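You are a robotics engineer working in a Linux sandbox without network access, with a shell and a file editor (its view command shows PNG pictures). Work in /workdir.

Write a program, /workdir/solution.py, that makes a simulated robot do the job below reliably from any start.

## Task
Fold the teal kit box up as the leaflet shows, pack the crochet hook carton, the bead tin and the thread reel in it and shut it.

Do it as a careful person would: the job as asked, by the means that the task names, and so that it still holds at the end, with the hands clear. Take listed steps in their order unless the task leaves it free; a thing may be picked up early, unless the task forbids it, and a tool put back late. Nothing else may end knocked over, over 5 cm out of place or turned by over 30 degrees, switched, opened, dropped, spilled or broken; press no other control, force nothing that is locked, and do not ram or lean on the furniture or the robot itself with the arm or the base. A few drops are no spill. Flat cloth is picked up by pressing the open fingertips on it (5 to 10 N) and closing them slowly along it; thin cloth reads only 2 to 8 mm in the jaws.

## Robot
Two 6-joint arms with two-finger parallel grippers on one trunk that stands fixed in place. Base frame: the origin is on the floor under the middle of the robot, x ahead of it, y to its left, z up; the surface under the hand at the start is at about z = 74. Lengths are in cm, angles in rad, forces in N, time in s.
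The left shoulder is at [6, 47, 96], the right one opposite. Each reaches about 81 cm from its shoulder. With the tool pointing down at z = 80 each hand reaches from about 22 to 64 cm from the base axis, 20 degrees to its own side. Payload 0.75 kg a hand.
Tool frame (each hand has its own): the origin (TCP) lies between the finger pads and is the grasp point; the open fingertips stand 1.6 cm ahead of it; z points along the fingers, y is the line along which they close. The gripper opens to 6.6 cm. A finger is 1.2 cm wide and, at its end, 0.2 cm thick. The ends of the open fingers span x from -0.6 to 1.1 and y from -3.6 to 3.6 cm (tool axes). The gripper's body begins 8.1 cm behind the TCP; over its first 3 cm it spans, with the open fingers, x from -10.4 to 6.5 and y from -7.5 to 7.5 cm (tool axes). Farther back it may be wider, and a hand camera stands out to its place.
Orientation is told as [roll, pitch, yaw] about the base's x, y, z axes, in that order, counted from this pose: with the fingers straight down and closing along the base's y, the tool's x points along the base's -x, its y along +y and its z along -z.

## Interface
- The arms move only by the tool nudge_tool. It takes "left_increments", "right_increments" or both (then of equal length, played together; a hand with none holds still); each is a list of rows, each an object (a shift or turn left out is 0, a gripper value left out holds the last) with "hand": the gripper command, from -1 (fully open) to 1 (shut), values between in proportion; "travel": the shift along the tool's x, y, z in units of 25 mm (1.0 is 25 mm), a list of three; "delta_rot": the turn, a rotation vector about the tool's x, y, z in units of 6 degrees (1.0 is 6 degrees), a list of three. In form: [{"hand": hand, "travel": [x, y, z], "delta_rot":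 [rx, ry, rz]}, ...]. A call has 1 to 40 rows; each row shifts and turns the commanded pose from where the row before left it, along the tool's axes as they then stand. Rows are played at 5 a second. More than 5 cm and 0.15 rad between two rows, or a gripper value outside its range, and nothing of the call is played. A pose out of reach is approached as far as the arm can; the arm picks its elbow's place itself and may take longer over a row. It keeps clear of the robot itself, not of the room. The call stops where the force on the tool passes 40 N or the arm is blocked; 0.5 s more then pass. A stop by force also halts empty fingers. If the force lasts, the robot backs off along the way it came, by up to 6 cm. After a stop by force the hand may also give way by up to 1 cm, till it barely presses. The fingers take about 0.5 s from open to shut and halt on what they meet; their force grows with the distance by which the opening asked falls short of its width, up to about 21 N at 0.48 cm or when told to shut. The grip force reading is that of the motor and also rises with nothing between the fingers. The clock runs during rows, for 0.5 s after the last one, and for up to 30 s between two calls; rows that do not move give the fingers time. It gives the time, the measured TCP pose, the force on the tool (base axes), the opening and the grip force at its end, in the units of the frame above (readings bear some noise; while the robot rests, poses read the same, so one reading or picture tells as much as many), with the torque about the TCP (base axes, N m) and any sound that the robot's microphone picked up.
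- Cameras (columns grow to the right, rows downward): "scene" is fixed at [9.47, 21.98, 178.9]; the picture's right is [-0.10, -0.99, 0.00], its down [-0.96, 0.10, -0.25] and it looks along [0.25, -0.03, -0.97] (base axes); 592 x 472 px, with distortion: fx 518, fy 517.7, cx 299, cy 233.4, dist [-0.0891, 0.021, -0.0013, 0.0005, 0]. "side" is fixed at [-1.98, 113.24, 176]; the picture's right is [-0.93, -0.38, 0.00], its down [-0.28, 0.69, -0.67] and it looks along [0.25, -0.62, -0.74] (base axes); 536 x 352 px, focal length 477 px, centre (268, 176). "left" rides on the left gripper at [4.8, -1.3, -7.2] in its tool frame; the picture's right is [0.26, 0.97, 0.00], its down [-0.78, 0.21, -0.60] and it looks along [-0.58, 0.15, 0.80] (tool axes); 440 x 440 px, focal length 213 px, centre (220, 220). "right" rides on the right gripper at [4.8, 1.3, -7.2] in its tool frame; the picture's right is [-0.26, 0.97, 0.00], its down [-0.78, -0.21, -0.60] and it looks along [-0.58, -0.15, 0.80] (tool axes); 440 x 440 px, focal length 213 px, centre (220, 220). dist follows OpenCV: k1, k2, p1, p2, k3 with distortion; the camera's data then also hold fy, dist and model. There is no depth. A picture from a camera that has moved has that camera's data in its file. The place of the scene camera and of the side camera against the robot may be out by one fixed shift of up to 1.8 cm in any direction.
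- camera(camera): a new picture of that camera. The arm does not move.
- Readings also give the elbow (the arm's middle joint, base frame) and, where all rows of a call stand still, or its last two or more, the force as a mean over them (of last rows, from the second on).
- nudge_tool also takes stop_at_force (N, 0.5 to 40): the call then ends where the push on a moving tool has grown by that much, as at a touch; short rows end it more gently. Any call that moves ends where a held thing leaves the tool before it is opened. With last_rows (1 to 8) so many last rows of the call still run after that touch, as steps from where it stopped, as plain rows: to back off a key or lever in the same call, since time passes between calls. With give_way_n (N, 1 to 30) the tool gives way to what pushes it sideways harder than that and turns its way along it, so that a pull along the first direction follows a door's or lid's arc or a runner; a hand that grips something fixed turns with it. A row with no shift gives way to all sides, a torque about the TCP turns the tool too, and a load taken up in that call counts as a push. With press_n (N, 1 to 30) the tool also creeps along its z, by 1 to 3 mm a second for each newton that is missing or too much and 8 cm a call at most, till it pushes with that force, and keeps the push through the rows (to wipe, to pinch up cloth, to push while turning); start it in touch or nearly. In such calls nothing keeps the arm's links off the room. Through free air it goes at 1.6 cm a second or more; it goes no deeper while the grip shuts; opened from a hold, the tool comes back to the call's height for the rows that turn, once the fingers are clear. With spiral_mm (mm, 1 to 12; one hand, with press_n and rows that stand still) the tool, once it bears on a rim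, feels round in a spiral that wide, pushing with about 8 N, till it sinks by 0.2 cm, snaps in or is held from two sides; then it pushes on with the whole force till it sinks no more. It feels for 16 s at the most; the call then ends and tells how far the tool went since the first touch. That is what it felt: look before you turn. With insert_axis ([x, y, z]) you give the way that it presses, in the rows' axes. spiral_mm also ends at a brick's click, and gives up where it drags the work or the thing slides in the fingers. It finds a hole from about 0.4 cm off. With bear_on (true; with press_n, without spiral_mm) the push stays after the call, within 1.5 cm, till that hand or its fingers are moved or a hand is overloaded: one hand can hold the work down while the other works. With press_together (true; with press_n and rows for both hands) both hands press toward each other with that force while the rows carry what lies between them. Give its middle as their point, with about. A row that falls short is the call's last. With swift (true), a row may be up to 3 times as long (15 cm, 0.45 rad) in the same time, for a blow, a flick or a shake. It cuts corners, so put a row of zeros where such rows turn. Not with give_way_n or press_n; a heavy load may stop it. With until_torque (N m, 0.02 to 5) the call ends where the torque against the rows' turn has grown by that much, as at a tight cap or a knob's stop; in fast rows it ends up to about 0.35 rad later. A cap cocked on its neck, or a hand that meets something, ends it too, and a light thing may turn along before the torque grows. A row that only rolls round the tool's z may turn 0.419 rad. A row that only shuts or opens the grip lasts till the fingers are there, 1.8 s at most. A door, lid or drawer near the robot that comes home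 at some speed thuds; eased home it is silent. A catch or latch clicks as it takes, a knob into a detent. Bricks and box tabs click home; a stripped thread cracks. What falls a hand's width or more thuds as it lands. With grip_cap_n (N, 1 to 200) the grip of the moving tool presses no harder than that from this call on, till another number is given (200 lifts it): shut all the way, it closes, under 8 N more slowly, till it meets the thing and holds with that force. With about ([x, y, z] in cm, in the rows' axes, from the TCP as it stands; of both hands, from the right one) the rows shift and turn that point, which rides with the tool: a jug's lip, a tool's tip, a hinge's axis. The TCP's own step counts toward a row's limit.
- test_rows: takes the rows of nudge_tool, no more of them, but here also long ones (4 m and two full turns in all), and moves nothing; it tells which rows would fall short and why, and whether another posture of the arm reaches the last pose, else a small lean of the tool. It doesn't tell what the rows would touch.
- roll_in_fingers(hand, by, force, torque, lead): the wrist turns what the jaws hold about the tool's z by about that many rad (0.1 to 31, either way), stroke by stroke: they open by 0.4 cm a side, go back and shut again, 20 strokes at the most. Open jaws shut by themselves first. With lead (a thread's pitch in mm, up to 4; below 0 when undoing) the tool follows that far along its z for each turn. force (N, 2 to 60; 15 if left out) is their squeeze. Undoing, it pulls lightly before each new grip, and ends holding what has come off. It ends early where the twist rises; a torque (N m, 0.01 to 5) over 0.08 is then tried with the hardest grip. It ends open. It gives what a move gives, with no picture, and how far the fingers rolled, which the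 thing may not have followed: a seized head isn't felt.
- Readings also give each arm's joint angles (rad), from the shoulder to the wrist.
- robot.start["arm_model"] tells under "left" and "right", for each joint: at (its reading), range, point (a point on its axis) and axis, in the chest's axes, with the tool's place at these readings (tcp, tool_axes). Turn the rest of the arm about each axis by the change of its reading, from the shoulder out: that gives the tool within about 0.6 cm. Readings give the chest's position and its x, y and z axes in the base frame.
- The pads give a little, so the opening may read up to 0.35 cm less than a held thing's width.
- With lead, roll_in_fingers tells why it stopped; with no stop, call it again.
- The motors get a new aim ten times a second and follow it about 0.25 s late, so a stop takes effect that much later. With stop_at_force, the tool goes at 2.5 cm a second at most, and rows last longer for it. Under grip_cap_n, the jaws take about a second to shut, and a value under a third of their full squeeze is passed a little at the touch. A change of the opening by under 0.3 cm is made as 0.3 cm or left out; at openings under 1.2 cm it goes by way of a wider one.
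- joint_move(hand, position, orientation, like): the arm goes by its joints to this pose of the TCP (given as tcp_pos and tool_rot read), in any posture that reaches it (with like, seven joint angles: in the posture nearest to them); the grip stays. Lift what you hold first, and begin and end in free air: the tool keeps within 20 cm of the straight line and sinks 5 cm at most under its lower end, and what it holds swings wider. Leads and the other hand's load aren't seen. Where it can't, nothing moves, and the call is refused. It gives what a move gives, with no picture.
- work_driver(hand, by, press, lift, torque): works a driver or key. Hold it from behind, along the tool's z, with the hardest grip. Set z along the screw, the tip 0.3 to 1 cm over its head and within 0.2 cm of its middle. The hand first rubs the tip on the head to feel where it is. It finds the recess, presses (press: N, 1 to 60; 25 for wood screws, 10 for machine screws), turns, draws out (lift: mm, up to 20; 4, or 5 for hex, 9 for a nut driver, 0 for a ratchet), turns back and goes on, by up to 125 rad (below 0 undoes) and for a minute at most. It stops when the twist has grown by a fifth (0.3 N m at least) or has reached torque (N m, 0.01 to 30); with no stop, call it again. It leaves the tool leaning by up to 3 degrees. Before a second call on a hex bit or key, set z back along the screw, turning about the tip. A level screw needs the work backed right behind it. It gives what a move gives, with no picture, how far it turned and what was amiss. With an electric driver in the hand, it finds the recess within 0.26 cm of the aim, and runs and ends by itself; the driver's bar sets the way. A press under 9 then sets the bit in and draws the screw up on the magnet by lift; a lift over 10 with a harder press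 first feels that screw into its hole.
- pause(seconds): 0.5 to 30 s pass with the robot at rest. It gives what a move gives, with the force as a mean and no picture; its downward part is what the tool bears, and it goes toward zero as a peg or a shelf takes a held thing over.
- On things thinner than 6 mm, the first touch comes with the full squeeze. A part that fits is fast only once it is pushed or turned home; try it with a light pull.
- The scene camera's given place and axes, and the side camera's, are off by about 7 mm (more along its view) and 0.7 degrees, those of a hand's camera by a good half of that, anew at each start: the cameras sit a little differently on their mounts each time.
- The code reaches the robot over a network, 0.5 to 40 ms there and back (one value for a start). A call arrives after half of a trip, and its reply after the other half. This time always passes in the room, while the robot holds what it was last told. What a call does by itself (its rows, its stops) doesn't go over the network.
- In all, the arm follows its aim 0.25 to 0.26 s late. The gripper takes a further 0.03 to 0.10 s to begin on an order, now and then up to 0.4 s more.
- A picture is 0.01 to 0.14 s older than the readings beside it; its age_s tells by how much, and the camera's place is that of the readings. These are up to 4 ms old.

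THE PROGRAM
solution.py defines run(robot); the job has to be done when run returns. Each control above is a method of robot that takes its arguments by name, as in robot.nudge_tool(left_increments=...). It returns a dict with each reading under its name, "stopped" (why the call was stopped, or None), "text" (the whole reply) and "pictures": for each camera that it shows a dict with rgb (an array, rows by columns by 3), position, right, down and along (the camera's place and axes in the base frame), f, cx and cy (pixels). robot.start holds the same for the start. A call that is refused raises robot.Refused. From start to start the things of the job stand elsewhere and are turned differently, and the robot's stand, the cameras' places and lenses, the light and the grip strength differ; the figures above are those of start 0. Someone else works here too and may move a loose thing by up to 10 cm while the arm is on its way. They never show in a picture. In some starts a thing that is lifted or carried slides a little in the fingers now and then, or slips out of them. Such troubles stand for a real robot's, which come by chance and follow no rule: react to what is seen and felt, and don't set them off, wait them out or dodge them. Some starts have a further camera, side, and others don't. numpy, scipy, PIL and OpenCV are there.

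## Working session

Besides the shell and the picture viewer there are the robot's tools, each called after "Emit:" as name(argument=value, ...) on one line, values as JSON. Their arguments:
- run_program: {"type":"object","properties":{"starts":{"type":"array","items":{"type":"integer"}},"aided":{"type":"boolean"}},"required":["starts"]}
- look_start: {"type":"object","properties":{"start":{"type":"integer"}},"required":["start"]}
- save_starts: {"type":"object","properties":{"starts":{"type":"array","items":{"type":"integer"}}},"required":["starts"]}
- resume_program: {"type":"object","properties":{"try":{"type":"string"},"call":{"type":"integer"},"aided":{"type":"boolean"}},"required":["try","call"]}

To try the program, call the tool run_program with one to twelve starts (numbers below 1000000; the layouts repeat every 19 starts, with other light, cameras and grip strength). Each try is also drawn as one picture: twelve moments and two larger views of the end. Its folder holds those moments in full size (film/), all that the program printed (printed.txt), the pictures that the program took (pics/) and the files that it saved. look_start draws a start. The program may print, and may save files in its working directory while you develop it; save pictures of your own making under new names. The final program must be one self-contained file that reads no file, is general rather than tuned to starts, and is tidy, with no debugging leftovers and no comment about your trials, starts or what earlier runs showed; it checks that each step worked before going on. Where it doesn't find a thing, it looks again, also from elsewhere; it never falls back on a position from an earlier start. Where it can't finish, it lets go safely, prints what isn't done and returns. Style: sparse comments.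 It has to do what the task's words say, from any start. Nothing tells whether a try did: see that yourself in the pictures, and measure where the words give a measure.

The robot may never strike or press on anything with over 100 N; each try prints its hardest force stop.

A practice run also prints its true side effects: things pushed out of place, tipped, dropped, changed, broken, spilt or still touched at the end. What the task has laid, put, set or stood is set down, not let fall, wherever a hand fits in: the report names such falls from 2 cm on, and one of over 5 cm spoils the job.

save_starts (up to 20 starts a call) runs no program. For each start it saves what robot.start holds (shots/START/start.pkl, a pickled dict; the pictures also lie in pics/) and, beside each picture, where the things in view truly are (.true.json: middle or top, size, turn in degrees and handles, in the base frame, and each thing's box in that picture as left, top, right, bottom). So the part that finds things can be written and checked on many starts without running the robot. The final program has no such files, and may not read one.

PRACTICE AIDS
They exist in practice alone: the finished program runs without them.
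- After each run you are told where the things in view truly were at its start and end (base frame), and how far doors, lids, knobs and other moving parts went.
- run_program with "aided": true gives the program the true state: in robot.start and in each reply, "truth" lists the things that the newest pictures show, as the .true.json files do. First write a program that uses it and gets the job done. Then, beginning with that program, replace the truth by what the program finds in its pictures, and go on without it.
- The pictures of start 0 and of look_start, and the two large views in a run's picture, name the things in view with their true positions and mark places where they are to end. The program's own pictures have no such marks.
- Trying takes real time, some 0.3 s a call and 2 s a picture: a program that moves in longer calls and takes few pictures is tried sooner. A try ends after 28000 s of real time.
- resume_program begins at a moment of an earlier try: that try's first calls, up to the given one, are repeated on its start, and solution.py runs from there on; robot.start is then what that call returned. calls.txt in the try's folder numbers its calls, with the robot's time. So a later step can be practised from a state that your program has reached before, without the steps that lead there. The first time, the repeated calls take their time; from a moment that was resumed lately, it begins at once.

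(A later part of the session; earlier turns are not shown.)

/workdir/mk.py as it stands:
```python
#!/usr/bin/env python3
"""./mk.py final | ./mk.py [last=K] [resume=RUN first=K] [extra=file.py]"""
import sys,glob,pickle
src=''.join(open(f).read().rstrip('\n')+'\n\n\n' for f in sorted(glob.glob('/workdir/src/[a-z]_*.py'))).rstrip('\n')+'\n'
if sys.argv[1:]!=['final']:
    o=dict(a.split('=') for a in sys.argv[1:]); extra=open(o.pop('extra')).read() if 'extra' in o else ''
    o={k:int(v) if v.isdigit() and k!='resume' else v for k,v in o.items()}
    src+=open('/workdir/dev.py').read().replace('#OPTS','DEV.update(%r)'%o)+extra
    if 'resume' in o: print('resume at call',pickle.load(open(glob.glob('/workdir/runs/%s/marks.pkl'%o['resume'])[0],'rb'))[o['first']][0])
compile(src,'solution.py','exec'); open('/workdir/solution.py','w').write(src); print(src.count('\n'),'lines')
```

```bash
cd /workdir && cat src/f_bench.py src/h_job.py
```

```text
# ---------------------------------------------------------------- finding and moving things on the bench

FOLDING_PLACE, PACKING_PLACE = vec(39.5, 19), vec(38.5, -1.5)
WORKING_ROOM = [PACKING_PLACE + np.array([(u0, v0), (u1, v0), (u1, 20), (u0, 20)])
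                for u0, u1, v0 in ((-9, 9, -20), (-11, 12, -9), (1.5, 7.5, -32))]
END = {-1: 'near', 1: 'far'}


def glide(box, goal):
    """The box's centre and turn along a slide that ends square at the goal."""
    start = vec(box['x'], box['y'])
    return [(vec(*start + (goal - start) * k, TABLE), about(UP, box['yaw'] * (1 - k))) for k in np.linspace(0, 1, 7)]


def footprints(box, poses):
    """For each panel, its corners over the table in all of the box's poses."""
    return [np.vstack([points @ R.T + centre for centre, R in poses])[:, :2] for points in box.corners()]


def survey_poses(hand, box, count=7):
    """Poses that show the blank from many sides, the most upright one first."""
    random, poses = np.random.RandomState(1), []
    for _ in range(6000):
        tip = vec(*random.uniform((30, box['y'] - 24, TABLE + 9), (46, box['y'] + 22, TABLE + 16)))
        pose = tip_at(tip, leaning(hand, tip, *random.uniform((0, -170, -110), (50, 170, 110))), OPEN)
        sight = unit(box.point(0, 0) - pose.p - pose.R @ vec(4.8, 0, -7.2))
        in_view = sight @ pose.R @ vec(-.5, 0, .87) > .87 and sight[2] < -.5
        if in_view and 28 < (pose.p - 9 * pose.R[:, 2])[0] < 45 and margin(hand, [pose]) > .8:
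            poses.append(pose)
            if len(poses) == 80:
                break
    if len(poses) < count:
        raise Failure(f'the {hand} hand cannot get a view of the blank')
    joints = np.array([inverse(hand, pose.p, pose.R) for pose in poses]) * (2, 2, 2, 1, 1.5, .5)
    chosen = [int(np.argmin([pose.R[2, 2] + .1 * abs(q[5]) for pose, q in zip(poses, joints)]))]
    while len(chosen) < count:
        chosen.append(int(np.linalg.norm(joints[:, None] - joints[chosen], axis=2).min(1).argmax()))
    return [poses[k] for k in chosen]


def viewpoints(hand, spot, distance):
    for lean, spin, bearing in ((5, 0, 0), (20, 70, -40), (20, -70, 40), (25, 0, 0), (35, 60, 20), (35, -60, -20), (45, 0, 0)):
        R = leaning(hand, spot, lean, spin, bearing)
        pose = tip_at(spot - distance * R[:, 2], R, OPEN)
        if margin(hand, [pose]) > 0 and pose.p[0] > 25:
            yield pose


class Bench:
    """Keeps track of the box and the things, and moves them about."""

    def __init__(self, robot):
        self.box = Tracker()
        self.hands = Hands(robot, self.box)
        self.things = {}
        for hand in SHOULDER:
            data, pose = robot.start['pictures'][hand], self.hands.read(hand)
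            axes = np.array([data['right'], data['down'], data['along']])
            self.box.mounts[hand] = pose.R.T @ (data['position'] - pose.p), axes @ pose.R

    def stow_both(self):
        for hand in SHOULDER:
            self.hands.stow(hand)

    def calibrate(self):
        """Finds the flat blank and learns from many views of it how each arm and camera errs."""
        box, hands = self.box, self.hands
        self.stow_both()
        box.restart(FOLDING_PLACE)
        scene = hands.picture('scene')
        box.search(scene, range(-80, 81, 4))
        if not box.observe(scene):
            raise Setback('the flat blank cannot be seen')
        for hand in SHOULDER:
            pictures = []
            for pose in survey_poses(hand, box):
                hands.travel(hand, pose, height=14)
                pictures.append(hands.picture(hand))
            hands.stow(hand)
            box.fit_fingertips(hand, pictures)
            fingers = np.uint8(np.median([picture.known for picture in pictures], 0) < .5)
            hands.clear[hand] = np.float32(1 - fingers)
            for picture in pictures:
                picture.known *= hands.clear[hand]
            if sum(box.observe(picture) for picture in pictures) < len(pictures) - 1:
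                raise Setback('the views of the blank do not agree')
        for camera in ('scene', *SHOULDER):
            box.settle(camera)

    def watch(self, y=None):
        """Posts the right hand in front of the box, clear of the left, for its camera to look on."""
        point = vec(38, (self.box['y'] if y is None else y) - 35, TABLE + 16)
        poses = [tip_at(point, about(UP, 90) @ frame(vec(sin(lean), 0, -cos(lean)), vec(0, 1, 0)), OPEN) for lean in (50, 40, 30)]
        self.hands.park('right', next((pose for pose in poses if margin('right', [pose]) > 0), poses[-1]))

    def look(self, *hands, guesses=()):
        """Measures the box with the scene camera and these hands' cameras, from where they are.

        Each guess gives angles and spreads for some folds; the first one that fits holds.
        """
        box, pictures = self.box, [self.hands.picture(camera) for camera in ('scene', *hands)]
        for picture in pictures:
            picture.hide([(vec(*xy, TABLE + 1), KINDS[name].width / 2 + .5)
                          for name, spot in self.things.items() for xy in spine(name, spot)])
        for doubtful in (False, True):
            for guess in guesses or [{}]:
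                box.guess(guess)
                if doubtful:
                    box.doubt()
                if box.observe(*pictures):
                    return True
        return False

    def inspect(self, hand, u, v, *others, folds=(), guesses=()):
        """Measures the box from over (u, v) till the folds are known; looks for it afresh if it has moved."""
        box = self.box
        for _ in range(2):
            for pose in list(viewpoints(hand, box.point(u, v, 2), max(18, box.height() + 3)))[:3]:
                self.hands.travel(hand, pose)
                if self.look(hand, *others, guesses=guesses) and all(box.spread(name) < 4.5 for name in folds):
                    return
            self.stow_both()
            box.search(self.hands.picture('scene'), range(-40, 41, 4))
            self.look(guesses=guesses)
        raise Setback('the box does not look as it should')

    def check(self, hands, u, v, *folds, guesses=()):
        """Measures the box after it was handled, and moves the first of the hands for that only if need be."""
        self.box.jostle()
        seen = self.look(*hands, guesses=guesses)
        if not seen or any(self.box.spread(name) > 4 for name in folds):
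            self.inspect(hands[0], u, v, *hands[1:], folds=folds, guesses=() if seen else guesses)

    def let_up(self, hand, by=8):
        touch = self.hands.aim[hand]._replace(force=np.zeros(3))
        self.hands.move(hand, touch, shifted(touch, by * UP))

    def drag_blank(self, goal):
        """Draws the flat blank to a place under both fingertips."""
        box, hands = self.box, self.hands
        point = box.point(-1, 4, CARD)
        touch = tip_at(point, leaning('left', point, 12), OPEN)
        pressing = touch._replace(force=-14 * UP)
        hands.travel('left', shifted(touch, 1.2 * UP))
        hands.move('left', touch, pressing, shifted(pressing, vec(*goal, TABLE) - box.point(0, 0)), step=1)
        self.let_up('left')
        box.guess({'x': (goal[0], 3), 'y': (goal[1], 3), 'yaw': (box['yaw'], 6)})
        self.check(('left', 'right'), 0, 0)

    def slide_box(self, goal, within=.8):
        """Takes the box by a standing side, slides it to a place and squares it."""
        box, hands = self.box, self.hands
        end = -1 if box['near side'] > 60 else 1
        for _ in range(4):
            if np.linalg.norm((box['x'], box['y']) - goal) < within and abs(box['yaw']) < 3 * within:
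                return
            self.watch(min(box['y'], goal[1]))

            def way(pitch):
                return [Crease('left', centre + R @ vec(8.6 * end, 4, 0), R @ vec(end, 0, 0), pitch, sign).middle((0, 3.5), 0)
                        for centre, R in glide(box, goal)]

            sign = Crease('left', box.point(8.6 * end, 4), box.direction(end, 0)).sign
            path = way(next((pitch for pitch in (0, 10, 20) if margin('left', way(pitch)) > 0), 30))
            pinch = shifted(path[0], box.direction(4.4 * end * cos(box[END[end] + ' side']), 0, -.2))
            hands.travel('left', shifted(pinch, 3.7 * UP)._replace(gap=4))
            hands.move('left', pinch)
            hands.move('left', pinch._replace(gap=0))
            hands.move('left', *path, step=1.5, turn=3.5)
            free = path[-1]._replace(gap=OPEN)
            hands.move('left', free, free, free, shifted(free, 6 * UP))
            box.guess({'x': (goal[0], 1.5), 'y': (goal[1], 1.5), 'yaw': (0, 5)})
            box.loosen(END[end] + ' side', 3)
            self.check(('left', 'right'), 0, 3)
        raise Setback('the box does not slide to its place')

    def note_things(self, picture, names=KINDS, misfit=.3):
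        """Takes down where a picture shows the things. Returns the names of those it shows."""
        shown = set()
        for name in names:
            before = self.things[name].xy if name in self.things else PACKING_PLACE
            seen = [(m + np.linalg.norm(spot.xy - before) / 150, spot)
                    for m, spot in sightings(name, picture, self.box.eye(picture)) if m < misfit]
            if seen:
                self.things[name] = min(seen, key=lambda sighting: sighting[0])[1]
                shown.add(name)
        return shown

    def find_things(self, names=KINDS):
        """Looks over the table, from more places if need be, till all the things named are seen."""
        self.stow_both()
        missing = set(names) - self.note_things(self.hands.picture('scene'), names, .35)
        for hand, x, y in (('right', 42, -12), ('right', 50, -24), ('right', 34, -26), ('right', 38, 2), ('left', 46, 8)):
            for pose in list(viewpoints(hand, vec(x, y, TABLE), 24))[:bool(missing)]:
                self.hands.stow('left' if hand == 'right' else 'right')
                self.hands.travel(hand, pose, height=16)
                missing -= self.note_things(self.hands.picture(hand), missing)
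        if missing:
            raise Setback(f'the {" and the ".join(missing)} cannot be seen')

    def look_closely(self, hand, name):
        for attempt in range(2):
            for pose in list(viewpoints(hand, vec(*self.things[name].xy, TABLE + 1), 12))[:3]:
                before = self.things[name].xy
                self.hands.travel(hand, pose)
                if self.note_things(self.hands.picture(hand), [name], .2):
                    if np.linalg.norm(self.things[name].xy - before) < 4:
                        return
                    break
            else:
                self.find_things([name])
        raise Setback(f'the {name} cannot be seen from close by')

    def others(self, name):
        return [(other, spot) for other, spot in self.things.items() if other != name]

    def grip(self, hand, name, there):
        return grips(hand, name, self.things[name], there, Relief(self.box, self.others(name)))

    def carry(self, hand, name, there, in_box=False):
        """Takes a thing where it is seen to be and sets it down at a spot."""
        hands, width = self.hands, KINDS[name].width
        hands.stow('left' if hand == 'right' else 'right')
        self.look_closely(hand, name)
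        here = self.things[name]
        score, taking, setting = self.grip(hand, name, there)
        if score < -5:
            raise Setback(f'the {hand} hand cannot take the {name}')
        over = 7.2 if self.box['near side'] > 20 and (in_box or here.xy[1] > self.box['y'] - 15) else 3.5
        grasp = tip_at(vec(*here.xy, TABLE + .55), taking, min(OPEN, width + 2))
        hands.travel(hand, shifted(grasp, 3 * UP))
        hands.move(hand, grasp, step=1)
        hands.move(hand, grasp._replace(gap=0), cap=12)
        grasp = grasp._replace(gap=None)
        put = tip_at(vec(*there.xy, hands.tip(hand)[2] + CARD * in_box - .1), setting)
        lifted, above = shifted(grasp, over * UP), shifted(put, over * UP)
        held = abs(hands.gap(hand) - width + .1) < .45
        held = held and hands.move(hand, lifted, *swing(hand, lifted, above), *[shifted(put, 2.5 * UP)] * 2, turn=7, tries=1)
        if held and hands.gap(hand) > width - .7:
            hands.trim(hand)
            hands.move(hand, put, step=.8)
            self.things[name] = there
        else:
            held = False
        end = hands.aim[hand]._replace(gap=min(OPEN, max(hands.gap(hand), width) + 1))
        hands.move(hand, end, cap=200)
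        hands.move(hand, shifted(end, max(0, TABLE + 9 - end.p[2]) * UP), step=1.5)
        if not held:
            raise Setback(f'the {name} did not stay in the grip')

    def free_spot(self, name, areas, others, cost):
        """The cheapest spot on the table that is clear of the areas and of the other things, or None."""
        plan, radius = Plan(), KINDS[name].width / 2
        distances, options = plan.distances(areas), []
        for xy in Plan((33, -28), (59, 0), 1).xy.reshape(-1, 2):
            for heading in (0, 90) if name == 'carton' else (0,):
                points = spine(name, Spot(xy, heading))
                if (points > (32.5, -28.5)).all() and (points[:, 0] < np.where(points[:, 1] < -14, 58.5, 52)).all():
                    space = min(distances[tuple(plan.cells(points).T)].min() - 1,
                                *[room(points, *other) - 3 for other in others], 9) - radius
                    options.append((cost(xy) - 30 * min(space - .5, 0), space, Spot(xy, heading)))
        _, space, spot = min(options, key=lambda option: option[0])
        return spot if space > -.5 else None

    def spot_at_hand(self, name, areas, others):
        here = self.things[name].xy
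        return self.free_spot(name, areas, others, lambda xy: np.linalg.norm(xy - here) + 5 * max(self.reach('right', xy) - 57, 0))

    def clear_way(self, goal):
        """Sets aside what lies where the box is to slide, where the hands are to work, or too far for the right hand."""
        box, plan = self.box, Plan()
        poses = glide(box, goal)
        areas = footprints(box, poses) + WORKING_ROOM
        if box['near side'] < 10:
            areas += footprints(box, [(centre, poses[0][1]) for centre, _ in poses])
        distances, wanted = plan.distances(areas), {}

        def claims(name):
            return [(other, spot) for other, spot in wanted.items() if other != name and spot]

        def in_way(name, farthest):
            points = spine(name, self.things[name])
            space = min([distances[tuple(plan.cells(points).T)].min() - .3] + [room(points, *claim) - 3 for claim in claims(name)])
            return space < KINDS[name].width / 2 or self.reach('right', self.things[name].xy) > farthest

        self.find_things()
        for name in ('carton', 'tin', 'reel') * 4:
            others = self.others(name) + claims(name)
            if self.reach('right', self.things[name].xy) > 66.5:
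                spot = self.free_spot(name, footprints(box, poses[:1]), others,
                                      lambda xy: max(self.reach(hand, xy) for hand in SHOULDER))
                if spot:
                    self.carry('left', name, spot)
            spot = in_way(name, 61) and self.spot_at_hand(name, areas, others)
            if spot:
                self.carry('right', name, spot)
                wanted.pop(name, None)
            elif not wanted and in_way(name, 66.5):
                wanted[name] = self.spot_at_hand(name, areas, [])
        if any(in_way(name, 66.5) for name in KINDS):
            raise Setback('there is no room to set the things aside')

    @staticmethod
    def reach(hand, xy):
        return np.linalg.norm(xy - SHOULDER[hand][:2])


# ---------------------------------------------------------------- the job

PACKED = {'tin': (-3.8, -2), 'reel': (3.8, -2.2), 'carton': (0, 3.5)}


class Job(Folder):
    def make_room(self):
        self.clear_way(FOLDING_PLACE)

    def fold_sides(self):
        box = self.box
        if max(box['near side'], box['far side']) < 10 and (box['x'] > 42.5 or self.crease('near side').pitch > 10):
            self.watch()
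            self.drag_blank(FOLDING_PLACE + (1, 0))
        for name in sorted(('near side', 'far side'), reverse=box.point(-8.6, 1)[0] > 30):
            self.fold_flap(name, 86, FOLDING_PLACE)

    def crease_inner_wall(self):
        self.fold_flap('inner', 20.5, FOLDING_PLACE)

    def make_room_in_front(self):
        self.clear_way(PACKING_PLACE)

    def fold_wings(self):
        for name in ('far wing', 'near wing'):
            self.fold_flap(name, 89.5, PACKING_PLACE, 1.4)

    def fold_lid_flap(self):
        self.fold_flap('flap', 76, PACKING_PLACE)

    def place_of(self, name):
        return Spot(self.box.point(*PACKED[name])[:2], self.box['yaw'])

    def is_packed(self, name):
        """Whether a thing lies in its place, clear of where the flap and the wings come down."""
        spot, place = self.things[name], self.place_of(name)
        off = np.abs((spot.xy - place.xy) @ about(UP, place.heading)[:2, :2])
        if name == 'carton':
            return (off < (.7, 1.3)).all() and abs(sin(spot.heading - place.heading)) < .18
        return (off < 1.2).all()

    def put_in(self, name):
        if self.reach('right', self.things[name].xy) > 61 and self.grip('right', name, self.place_of(name))[0] < -1.5:
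            spot = self.spot_at_hand(name, WORKING_ROOM[1:2], self.others(name))
            if spot:
                self.carry('right', name, spot)
        self.carry('right', name, self.place_of(name), in_box=True)

    def pack(self):
        for _ in range(10):
            self.hands.stow('left')
            self.box.jostle(.5, 1.5)
            self.inspect('right', 0, 0)
            unseen = set(PACKED) - self.note_things(self.hands.picture('right'), PACKED, .2)
            for name in filter(self.is_packed, unseen):
                self.look_closely('right', name)
            loose = [name for name in PACKED if not self.is_packed(name)]
            if not loose:
                return
            try:
                self.put_in(loose[0])
            except Setback:
                self.let_go()
        raise Setback('the things are not all in the box')

    STEPS = (('find the blank', Bench.calibrate), ('make room', make_room), ('fold the sides', fold_sides),
             ('crease the inner wall', crease_inner_wall), ('make room in front', make_room_in_front),
             ('fold the front ears', Folder.fold_front_ears), ('lock the front wall', Folder.fold_front),
             ('fold the back ears', Folder.fold_back_ears), ('fold the wings', fold_wings), ('fold the flap', fold_lid_flap),
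             ('raise the back wall', Folder.crease_back), ('pack the things', pack), ('shut the lid', Folder.shut))

    def let_go(self):
        """Opens both hands where they are and lifts them clear."""
        hands = self.hands
        hands.pressing.clear()
        for hand in SHOULDER:
            try:
                here = hands.pose(hand)._replace(gap=min(OPEN, hands.gap(hand) + 1.5))
                hands.move(hand, here, here, raised(hand, here, 10), cap=200)
            except (Setback, hands.robot.Refused):
                hands.resync(hand)

    def attempt(self, step):
        for tries_left in (2, 1, 0):
            try:
                return step(self)
            except (Setback, self.hands.robot.Refused) as trouble:
                if not tries_left:
                    raise Failure(trouble)
                self.let_go()

    def work(self, first=0):
        for n, (_, step) in list(enumerate(self.STEPS))[first:]:
            try:
                self.attempt(step)
            except Failure as trouble:
                print(f'Stopped, as {trouble}. Not done: {", ".join(name for name, _ in self.STEPS[n:])}.')
                self.let_go()
                break
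        try:
            self.stow_both()
        except (Setback, self.hands.robot.Refused) as trouble:
            print(f'The hands are not stowed: {trouble}.')


def run(robot):
    Job(robot).work()
```

```bash
cd /workdir && cat dev.py fl.py sm.py | cut -c1-220
```

```text
# ================================================================ dev layer
import pickle, traceback, glob, time
DEV = dict(resume=None, first=0, last=99, verbose=0)
#OPTS
NAMES={'left side':'near side','right side':'far side','left front ear':'near front ear','right front ear':'far front ear','left back ear':'near back ear','right back ear':'far back ear','front wall':'front','wall top':'
def short(k): return {'flap':'fl','front':'fw','back':'bw','inner':'iw'}.get(k) or ''.join(w[0] for w in k.split())
class Spy:
    def __init__(s,robot): s.r=robot; s.start=robot.start; s.Refused=robot.Refused; s.n=0; s.log=[]; s.T={}; s.text=[]; s.job=None; s.tag=''; s.misses=[]; s.looks=[]; s.bias=np.zeros(3); s.take(robot.start)
    def take(s,r):
        for t in r.get('truth') or []:
            k=t['name'].replace('teal kit box ','').replace('teal kit ','')
            if k in NAMES: s.T[NAMES[k]]=dict(t,n=s.n)
        e=dict(r,n=s.n,tag=s.tag); e.pop('pictures',None); s.log.append(e)
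    def say(s,*a): s.text.append('%3d '%s.n+' '.join(map(str,a)))
    def angles(s,fresh=False):
        if 'box' not in s.T: return ''
        b=s.T['box']; return ' '.join('%s=%.0f'%(short(k),s.T[k]['now']) for k in FOLDS if k in s.T and abs(s.T[k]['now'])>.5 and (not fresh or s.T[k]['n']==s.n))+' box %s %s t%s'%(b['centre'],b['yaw'],b['tilt'])
    def nudge_tool(s,**k):
        s.n+=1
        try: r=s.r.nudge_tool(**k)
        except s.Refused as e: s.say('REFUSED',e); raise
        s.take(r); H=s.job.hands; keep=H.reading; H.reading=r; out=''
        for a in SHOULDER:
            if a+'_increments' in k:
                tip=about(UP,-s.job.box['yaw'])@(H.tip(a)-s.job.box.point(0,0)); out+=' %s%d (%.2f %.2f %.2f) g%.2f/%.0f F%s'%(a[0].upper(),len(k[a+'_increments']),*tip,r[a+'_finger_gap'],r[a+'_gripper_force'],np.round(r
        H.reading=keep
        extra=[l[:110] for l in r['text'].split('\n') if not l.startswith(('left_','right_','chest','time_s','left joints','right joints','stops so far'))]
        s.say('  .',s.tag,out,s.angles(1),*(['>>']+extra if extra else [])); return r
    def camera(s,camera):
        s.n+=1; r=s.r.camera(camera=camera); s.take(r)
        s.log[-1].update(camera=camera,data={k:v for k,v in r['pictures'][camera].items() if k!='rgb'},state=s.job.box.state.copy(),balls=[b for a in SHOULDER if a!=camera for b in arm_balls(s.job.hands.pose(a),vec(*s.jo
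    def pause(s,seconds): s.n+=1; r=s.r.pause(seconds=seconds); s.take(r); return r
def traced(cls,name):
    f=getattr(cls,name)
    def g(self,*a,**k):
        old=SPY.tag; SPY.tag=name
        if name not in ('travel','stow'): SPY.say(name,*[np.round(x,1).tolist() if isinstance(x,np.ndarray) else x for x in a if isinstance(x,(str,int,float,np.ndarray,Spot))])
        try: return f(self,*a,**k)
        except Setback as e:
            if not getattr(e,'said',0): SPY.say('SETBACK',name,e); e.said=1; SPY.trouble.append('%d %s: %s'%(SPY.n,name,e))
            raise
        finally: SPY.tag=old
    setattr(cls,name,g)
for c,names in ((Hands,'travel'),(Bench,'slide_box carry find_things drag_blank'),(Folder,'lever_up overbend twist_ear roll_front_over press_home sweep_ear bear_on_front hold_down bring_lid_over tuck_flap')):
    for n in names.split():
        if hasattr(c,n): traced(c,n)
_observe=Tracker.observe; _misfit=Fit.misfit; _trim=Hands.trim
def misfit(self): SPY.quality=q=_misfit(self); return q
def trim(self,hand):
    p,a=self.pose(hand),self.aim[hand]; e=p.p-a.p; r=np.degrees(np.linalg.norm(turn_of(p.R@a.R.T))); SPY.misses.append((SPY.n,hand,*e,r))
    if np.linalg.norm(e)>.6 or r>1.5: SPY.say('  MISS',hand,e.round(2),'%.1f'%r)
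    _trim(self,hand)
def observe(self,*pictures):
    loose=[k for k in FOLDS if self.spread(k)>1.8]; SPY.quality=(9,9,9); before=self.state.copy(),self.P.copy(); ok=_observe(self,*pictures); T=SPY.T; e=''; fix=[]
    SPY.looks.append(dict(n=SPY.n,before=before,ok=ok,pictures=[p.number for p in pictures]))
    if 'box' in T:
        true=vec(*T['box']['centre'][:2],T['box']['yaw']); d=self.state[:3]-true
        if self.P[-1,-1]>0: SPY.bias=d*(1,1,0)
        d=d-SPY.bias; e='d(%.2f %.2f %.1f) '%tuple(d)
        if self.P[-1,-1]==0 and DEV.get('net'):
            if np.hypot(*d[:2])>.7 or abs(d[2])>2.5: fix.append('pose')
            fix+=[k for k in FOLDS if k in T and T[k]['n']>SPY.n-4 and self.spread(k)<4.5 and abs(T[k]['now']-self[k])>(16 if 'ear' in k or k in('top','inner') else 9)]
    SPY.say('  SEE' if ok else '  BLIND',''.join(p.camera[0] for p in pictures),'q%.2f %.2f %.0f'%tuple(SPY.quality),'(%.1f %.1f %.0f)'%(self['x'],self['y'],self['yaw']),e+' '.join('%s %.0f~%.0f%s'%(short(k),self[k],self
    if fix and ok:
        SPY.trouble.append('%d net %s'%(SPY.n,','.join(map(short,fix))))
        for k,v in zip(('x','y','yaw'),true+SPY.bias): self.expect(k,v,.2)
        for k in fix:
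            if k!='pose': self.expect(k,T[k]['now'],1)
    return ok
_picture=Hands.picture
def picture(self,camera): p=_picture(self,camera); p.number=SPY.n; return p
Tracker.observe,Fit.misfit,Hands.trim,Hands.picture=observe,misfit,trim,picture
_note=Bench.note_things
def note(self,picture,names=KINDS,*a):
    shown=_note(self,picture,names,*a); SPY.say('  THINGS',picture.camera[0],*['%s %s h%.0f %s'%(n,self.things[n].xy.round(1),self.things[n].heading,(self.things[n].xy-SPY.T[n]['centre'][:2]).round(1) if n in SPY.T else 
Bench.note_things=note
_attempt=Job.attempt
def attempt(self,step):
    k=[s for _,s in self.STEPS].index(step); H=self.hands; H.robot=None
    SPY.marks[k]=SPY.n,pickle.dumps((self.box.state,self.box.P,self.box.mounts,{n:tuple(s) for n,s in self.things.items()},{a:tuple(w) for a,w in H.command.items()},{a:tuple(w) for a,w in H.aim.items()},H.load,H.lag,H.cl
    if k>DEV['last']: raise KeyboardInterrupt
    SPY.say('==',k,self.STEPS[k][0]); n=SPY.n
    try: return _attempt(self,step)
    finally: SPY.say('-- calls',SPY.n-n,SPY.angles()); SPY.summary.append('%d@%d'%(k,n))
Job.attempt=attempt
def run(robot):
    global SPY
    SPY=Spy(robot); SPY.marks={}; SPY.summary=[]; SPY.trouble=[]; job=SPY.job=Job.__new__(Job); t0=time.time()
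    if DEV['resume']:
        H=job.hands=Hands.__new__(Hands); B=job.box=Tracker(); H.robot,H.tracker,H.pressing,H.heard=SPY,B,{},''
        SPY.n,blob=pickle.load(open(glob.glob('/workdir/runs/%s/marks.pkl'%DEV['resume'])[0],'rb'))[DEV['first']]
        B.state,B.P,B.mounts,things,cmd,aim,H.load,H.lag,H.clear,H.reading,SPY.T,SPY.bias=pickle.loads(blob)
        job.things={n:Spot(*s) for n,s in things.items()}; H.command={a:Way(*w) for a,w in cmd.items()}; H.aim={a:Way(*w) for a,w in aim.items()}
    else: job.__init__(SPY)
    try: job.work(DEV['first'])
    except KeyboardInterrupt: pass
    except Exception: print(traceback.format_exc()[-900:])
    finally:
        open('trace.txt','w').write('\n'.join(SPY.text)+'\n'); pickle.dump(SPY.log,open('log.pkl','wb')); pickle.dump(SPY.marks,open('marks.pkl','wb')); pickle.dump((SPY.looks,SPY.misses),open('looks.pkl','wb'))
        print(' '.join(SPY.summary),'calls',SPY.n,'%.0fs'%(time.time()-t0)); print('; '.join(SPY.trouble)[:500]); print(SPY.angles())
import sys,glob,re,collections
S={'near side':'ns','far side':'fs','inner':'iw','near wing':'nw','far wing':'fw','flap':'fl'}
out=collections.defaultdict(list)
for r in sys.argv[1:]:
  for f in sorted(glob.glob(f'runs/{r}_start*/trace.txt')):
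    L=open(f).read().split('\n'); last={}
    for i,l in enumerate(L):
        m=re.match(r'\s*\d+ lever_up (.*)',l)
        if not m: continue
        k=S[m[1]]; rows=[]
        for x in L[i+1:]:
            if '. lever_up' in x: rows.append(x)
            elif '. travel' in x and not rows or 'MISS' in x: continue
            else: break
        def val(x):
            v=re.findall(r' %s=(-?\d+)'%k,x); return int(v[-1]) if v else 0
        j=[n for n,x in enumerate(rows) if re.search(r' L1[2-4] ',x)]
        if not j or not any(' L1 ' in x for x in rows): continue
        j=j[0]; before=last.get(k,0); after=val(rows[-1]); last[k]=after
        if before>3: continue
        g=lambda x:re.search(r'g([\d.]+)/(\d+)',x).groups(); F=lambda x:re.search(r'F\[(.*?)\]',x)[1].split(',')[2]
        out[k].append('%s:%d n%d sq%s/%s Fz%s ro%s/%s a%d>%d'%(f.split('/')[1][1:].replace('_start','s'),before,j-2,*g(rows[j-1]),F(rows[j-1]).strip(),*g(rows[j]),val(rows[j]),after))
for k,v in out.items():
    print('##',k,sum(int(x.split('>')[1])>3 for x in v),'/',len(v))
    if k in sys.argv[0:0]+['iw','fs']:
        for n in range(0,len(v),4): print(' | '.join(v[n:n+4]))
"""python3 sm.py RUN : per start, the flap angles (estimate[truth]) after each stroke"""
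import sys,re,glob
for f in sorted(glob.glob('runs/%s*/trace.txt'%sys.argv[1])):
    out=[];cur=None;op=None
    for l in open(f):
        m=re.match(r' *\d+ (lever_up|overbend) (.*?)( [\d.]+)?$',l.rstrip())
        if m:
            nm=m[2]; key={'inner':'iw','flap':'fl'}.get(nm) or ''.join(w[0] for w in nm.split())
            if key!=cur: out.append('\n   '+key+':'); cur=key
            op=m[1][0]; out.append(op)
        elif 'stopped in' in l and op: out.append('!' if 'left the' not in l else '?')
        elif ('SEE' in l or 'BLIND' in l) and op:
            k=re.findall(r' %s (-?\d+)~(\d+)\[(-?\d+)\]'%cur,l)
            if k: out.append(('B' if 'BLIND' in l else '')+'%s[%s] '%(k[-1][0],k[-1][2]))
        elif re.match(r' *\d+ (==|slide)',l): op=None
    print(f.split('/')[1],''.join(out))
```

```bash
cd /workdir && ./mk.py && nproc && for s in 1 2 3; do (JIT=1.5 SEED=$s timeout 500 python3 mock.py 5 2 2>&1 | tail -8 | cut -c1-200) ; done; rm -f log.pkl marks.pkl trace.txt looks.pkl
```

```text
1851 lines
2
== start 5
rc(41 -35)>(50 -22)s0.1t0 rt(32 -23)>(33 -26)s0.1t0 0@0 1@37 2@56 3@132 4@143 5@146 6@177 7@203 8@219 9@302 10@336 11@353 12@397 calls 421 4s


== start 2
rc(49 -26)>(51 -22)s0.1t0 rt(43 -17)>(36 -26)s0.1t0 rr(59 -13)>(58 -24)s-0.1t20 0@0 1@36 2@64 3@140 4@151 5@154 6@185 7@211 8@227 9@310 10@344 11@361 12@405 calls 429 4s


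== start 5
rc(43 -34)>(50 -22)s0.1t0 rt(35 -22)>(35 -26)s0.1t0 0@0 1@37 2@56 3@132 4@143 5@146 6@177 7@203 8@219 9@302 10@336 11@353 12@397 calls 421 5s


== start 2
rc(50 -27)>(51 -22)s0.1t0 rt(42 -18)>(36 -26)s0.1t0 rr(61 -12)>(58 -24)s-0.2t30 0@0 1@36 2@64 3@140 4@151 5@154 6@185 7@211 8@227 9@310 10@344 11@361 12@405 calls 429 5s


== start 5
rc(41 -34)>(50 -22)s0.1t0 rt(33 -21)>(33 -26)s0.1t0 0@0 1@37 2@56 3@132 4@143 5@146 6@177 7@203 8@219 9@302 10@336 11@353 12@397 calls 421 5s


== start 2
rc(49 -27)>(51 -22)s0.1t0 rt(44 -16)>(36 -26)s0.1t0 rr(59 -13)>(58 -24)s-0.1t20 0@0 1@36 2@64 3@140 4@151 5@154 6@185 7@211 8@227 9@310 10@344 11@361 12@405 calls 429 5s
```

Emit:
run_program(starts=[0,1,4,5,6,7,8,10,11,12], aided=true)

```text
start 0: the program ran to its end; ended at 1282 s after 735 calls; force stops 3, the hardest at 40 N; side effects: none; picture: runs/053_start0/film.png
truly, at the start (base frame, cm): teal kit box middle [35.4, 33.7, 74.1], turned 17.0 degrees; crochet hook carton middle [38.2, -11.5, 74.8], turned -20.0 degrees; teal kit box inside top [35.3, 33.8, 74.2], turned 17.0 degrees; bead tin middle [29.8, -0.2, 74.9], turned -77.0 degrees; thread reel middle [52.9, 10.4, 74.9], turned -125.0 degrees; teal kit box front wall middle [38.7, 23.0, 74.1], turned to -0.0 degrees (shut 90.0, open 0.0); teal kit box wall top middle [39.6, 20.2, 74.1], turned to -0.0 degrees (shut 90.0, open 0.0); teal kit box inner wall middle [40.4, 17.5, 74.1], turned to -0.0 degrees (shut 90.0, open 0.0); teal kit box right front ear middle [49.4, 26.4, 74.1], turned to -0.0 degrees (shut 90.0, open 0.0); teal kit box right side middle [46.2, 37.1, 74.1], turned to -0.0 degrees (shut 90.0, open 0.0); teal kit box left front ear middle [27.9, 19.7,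 74.1], turned to -0.0 degrees (shut 90.0, open 0.0); teal kit box left side middle [24.6, 30.3, 74.1], turned to -0.0 degrees (shut 90.0, open 0.0); teal kit box back wall middle [32.0, 44.4, 74.1], turned to -0.0 degrees (shut 90.0, open 0.0); teal kit box right back ear middle [42.8, 47.7, 74.1], turned to 0.0 degrees (shut 90.0, open 0.0); teal kit box left back ear middle [21.3, 40.9, 74.1], turned to 0.0 degrees (shut 90.0, open 0.0); kit box leaflet middle [64.5, 41.1, 87.3], turned -90.0 degrees
truly, at the end (base frame, cm): teal kit box middle [39.9, -2.4, 74.1], turned 0.0 degrees; crochet hook carton middle [39.7, 0.4, 75.0], turned 0.0 degrees; teal kit box inside top [39.9, -2.3, 74.2], turned 0.0 degrees; bead tin middle [36.3, -4.9, 75.1], turned -126.0 degrees; thread reel middle [43.6, -5.1, 75.1], turned 144.0 degrees; small bead cup middle [44.0, -58.5, 75.3], turned -90.0 degrees; cone seat middle [40.0, -68.0, 75.1], turned -90.0 degrees; lime thread cone middle [49.0, -67.0, 79.9], turned -90.0 degrees; kit box leaflet middle [64.7, 41.2, 87.3], turned -90.0 degrees; teal kit box wall top middle [39.9, -10.7, 79.5], turned to 94.8 degrees (shut 90.0, open 0.0); teal kit box left front ear middle [34.2, -10.7, 76.8], turned to 89.6 degrees (shut 90.0, open 0.0); cone seat middle [40.0, -77.0, 75.1], turned -90.0 degrees; teal kit box front wall middle [39.9, -10.9, 76.8], turned to 89.5 degrees (shut 90.0, open 0.0); teal kit box inner wall middle [39.9, -10.4, 76.8], turned to 84.4 degrees (shut 90.0, open 0.0); violet thread cone middle [49.0, -77.0, 79.9], turned -90.0 degrees; teal kit box lid flap middle [39.9, -10.1, 76.6], turned to 85.7 degrees (shut 90.0, open 0.0)
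truly, parts that move: teal kit box front wall turns from 90 (shut) to 0 (open) degrees: -0 at the start, -0.2 to 90.6 on the way, 89.5 at the end; teal kit box wall top turns from 90 (shut) to 0 (open) degrees: -0 at the start, -0.1 to 96.3 on the way, 94.8 at the end; teal kit box inner wall turns from 90 (shut) to 0 (open) degrees: -0 at the start, -0 to 138.5 on the way, 84.4 at the end; teal kit box right front ear turns from 90 (shut) to 0 (open) degrees: -0 at the start, -61.7 to 158.7 on the way, 89.6 at the end; teal kit box right side turns from 90 (shut) to 0 (open) degrees: -0 at the start, -0 to 158.4 on the way, 90.7 at the end; teal kit box left front ear turns from 90 (shut) to 0 (open) degrees: -0 at the start, -36.3 to 156.7 on the way, 89.6 at the end; teal kit box left side turns from 90 (shut) to 0 (open) degrees: -0 at the start, -0 to 152.1 on the way, 89.7 at the end; teal kit box back wall turns from 90 (shut) to 0 (open) degrees: -0 at the start, -14 to 90.5 on the way, 87.9 at the end
Stopped, as the box does not look as it should. Not done: shut the lid.
0@0 1@35 2@74 3@177 4@217 5@229 6@261 7@320 8@336 9@492 10@541 11@558 12@602 calls 735 2070s

fw=90 t=95 iw=84 bw=88 l=94 fl=86 ns=90 nw=95 nfe=90 nbe=90 fs=91 fw=95 ffe=90 fbe=90 box [39.9, -2.4, 74.1] 0.0 t0

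start 1: the program ran to its end; ended at 1051 s after 604 calls; force stops 6, the hardest at 40 N; side effects: none; picture: runs/053_start1/film.png
truly, at the start (base frame, cm): teal kit box middle [35.8, 16.9, 74.1], turned 11.0 degrees; crochet hook carton middle [33.2, -21.2, 74.8], turned -4.0 degrees; teal kit box inside top [35.8, 17.0, 74.2], turned 11.0 degrees; bead tin middle [35.0, -11.1, 74.9], turned -81.0 degrees; thread reel middle [45.2, -8.0, 74.9], turned -93.0 degrees; teal kit box left side middle [24.7, 14.8, 74.1], turned to -0.0 degrees (shut 90.0, open 0.0); teal kit box front wall middle [37.9, 5.9, 74.1], turned to -0.0 degrees (shut 90.0, open 0.0); teal kit box inner wall middle [39.0, 0.2, 74.1], turned to -0.0 degrees (shut 90.0, open 0.0); teal kit box left front ear middle [26.8, 3.8, 74.1], turned to -0.0 degrees (shut 90.0, open 0.0); teal kit box wall top middle [38.4, 3.0, 74.1], turned to -0.0 degrees (shut 90.0, open 0.0); teal kit box back wall middle [33.7, 27.9, 74.1], turned to -0.0 degrees (shut 90.0, open 0.0); teal kit box left back ear middle [22.7, 25.7, 74.1], turned to 0.0 degrees (shut 90.0, open 0.0); teal kit box right side middle [46.9, 19.0, 74.1], turned to -0.0 degrees (shut 90.0, open 0.0); teal kit box right front ear middle [49.0, 8.0, 74.1], turned to -0.0 degrees (shut 90.0, open 0.0); teal kit box right back ear middle [44.8, 29.9, 74.1], turned to 0.0 degrees (shut 90.0, open 0.0); teal kit box lid middle [31.7, 38.5, 74.1], turned to 0.0 degrees (shut 90.0, open 0.0)
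truly, at the end (base frame, cm): teal kit box middle [38.9, -1.1, 74.1], turned 1.0 degrees; crochet hook carton middle [38.8, 2.4, 75.0], turned 1.0 degrees; teal kit box inside top [38.9, -1.0, 74.2], turned 1.0 degrees; bead tin middle [35.2, -3.4, 75.1], turned -102.0 degrees; thread reel middle [42.6, -3.2, 75.1], turned -138.0 degrees; small bead cup middle [44.0, -68.5, 75.3], turned -90.0 degrees; teal kit box wall top middle [39.1, -9.4, 79.5], turned to 94.9 degrees (shut 90.0, open 0.0); teal kit box left front ear middle [33.4, -9.4, 76.8], turned to 89.6 degrees (shut 90.0, open 0.0); cone seat middle [40.0, -78.0, 75.1], turned -90.0 degrees; teal kit box front wall middle [39.1, -9.6, 76.8], turned to 89.5 degrees (shut 90.0, open 0.0); lime thread cone middle [49.0, -77.0, 79.9], turned -90.0 degrees; teal kit box lid flap middle [39.0, -8.7, 77.4], turned to 88.3 degrees (shut 90.0, open 0.0); teal kit box inner wall middle [39.1, -9.1, 76.8], turned to 84.3 degrees (shut 90.0, open 0.0); teal kit box left back ear middle [33.1, 7.1, 76.8], turned to 89.5 degrees (shut 90.0, open 0.0); teal kit box right front ear middle [44.7, -9.3, 76.8], turned to 89.6 degrees (shut 90.0, open 0.0); teal kit box back wall middle [38.8, 7.5, 76.8], turned to 87.7 degrees (shut 90.0, open 0.0)
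truly, parts that move: teal kit box left side turns from 90 (shut) to 0 (open) degrees: -0 at the start, -0 to 150.8 on the way, 89.7 at the end; teal kit box front wall turns from 90 (shut) to 0 (open) degrees: -0 at the start, -0.2 to 90.6 on the way, 89.5 at the end; teal kit box inner wall turns from 90 (shut) to 0 (open) degrees: -0 at the start, -0.1 to 140.7 on the way, 84.3 at the end; teal kit box left front ear turns from 90 (shut) to 0 (open) degrees: -0 at the start, -30.2 to 161.9 on the way, 89.6 at the end; teal kit box wall top turns from 90 (shut) to 0 (open) degrees: -0 at the start, -0.1 to 96.2 on the way, 94.9 at the end; teal kit box back wall turns from 90 (shut) to 0 (open) degrees: -0 at the start, -11.5 to 90.5 on the way, 87.7 at the end; teal kit box left back ear turns from 90 (shut) to 0 (open) degrees: 0 at the start, -30.1 to 90.3 on the way, 89.5 at the end; teal kit box right side turns from 90 (shut) to 0 (open) degrees: -0 at the start, -0 to 152.6 on the way, 89.7 at the end
0@0 1@37 2@65 3@217 4@250 5@253 6@284 7@343 8@359 9@480 10@516 11@533 12@577 calls 604 1745s

fw=90 t=95 iw=84 bw=88 l=92 fl=88 ns=90 nw=95 nfe=90 nbe=90 fs=90 fw=92 ffe=90 fbe=90 box [38.9, -1.1, 74.1] 1.0 t0

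start 4: the program ran to its end; ended at 710 s after 391 calls; force stops 0; side effects: none; picture: runs/053_start4/film.png
truly, at the start (base frame, cm): teal kit box middle [43.5, 23.8, 74.1], turned -20.0 degrees; crochet hook carton middle [39.6, -14.7, 74.8], turned 4.0 degrees; teal kit box inside top [43.6, 23.9, 74.2], turned -20.0 degrees; bead tin middle [33.0, -0.7, 74.9], turned -108.0 degrees; thread reel middle [46.8, -2.3, 74.9], turned -85.0 degrees; teal kit box back wall middle [47.3, 34.3, 74.1], turned to -0.0 degrees (shut 90.0, open 0.0); teal kit box left back ear middle [36.7, 38.1, 74.1], turned to 0.0 degrees (shut 90.0, open 0.0); teal kit box lid middle [51.0, 44.5, 74.1], turned to 0.0 degrees (shut 90.0, open 0.0); teal kit box right back ear middle [57.9, 30.4, 74.1], turned to 0.0 degrees (shut 90.0, open 0.0); teal kit box left side middle [32.9, 27.7, 74.1], turned to -0.0 degrees (shut 90.0, open 0.0); teal kit box left lid wing middle [41.4, 48.4, 74.1], turned to 0.0 degrees (shut 90.0, open 0.0); teal kit box right side middle [54.2, 20.0, 74.1], turned to -0.0 degrees (shut 90.0, open 0.0); teal kit box right lid wing middle [60.9, 41.3, 74.1], turned to 0.0 degrees (shut 90.0, open 0.0); teal kit box front wall middle [39.7, 13.3, 74.1], turned to -0.0 degrees (shut 90.0, open 0.0); teal kit box lid flap middle [54.5, 54.2, 74.1], turned to 0.0 degrees (shut 90.0, open 0.0); teal kit box left front ear middle [29.1, 17.2, 74.1], turned to -0.0 degrees (shut 90.0, open 0.0)
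truly, at the end (base frame, cm): teal kit box middle [38.1, 0.0, 74.1], turned 0.0 degrees; crochet hook carton middle [51.1, -18.8, 74.8], turned 90.0 degrees; teal kit box inside top [38.1, 0.1, 74.2], turned 0.0 degrees; bead tin middle [32.9, -25.6, 74.9], turned -129.0 degrees; thread reel middle [57.9, -23.8, 74.9], turned -108.0 degrees; teal kit box lid flap middle [38.4, 32.3, 74.1], turned to 0.2 degrees (shut 90.0, open 0.0); teal kit box left lid wing middle [27.9, 22.4, 74.1], turned to 0.3 degrees (shut 90.0, open 0.0); teal kit box lid middle [38.3, 22.0, 74.1], turned to -0.1 degrees (shut 90.0, open 0.0); small bead cup middle [49.0, -63.5, 75.3], turned -90.0 degrees; teal kit box inner wall middle [38.0, -14.1, 78.0], turned to 80.4 degrees (shut 90.0, open 0.0); teal kit box right lid wing middle [48.7, 22.2, 74.1], turned to 0.3 degrees (shut 90.0, open 0.0); teal kit box wall top middle [38.0, -14.0, 75.3], turned to 0.8 degrees (shut 90.0, open 0.0); teal kit box left back ear middle [28.8, 11.1, 76.7], turned to -10.3 degrees (shut 90.0, open 0.0); cone seat middle [45.0, -73.0, 75.1], turned -90.0 degrees; teal kit box front wall middle [38.1, -11.1, 74.7], turned to 11.8 degrees (shut 90.0, open 0.0); teal kit box left front ear middle [32.0, -8.3, 77.1], turned to 86.9 degrees (shut 90.0, open 0.0)
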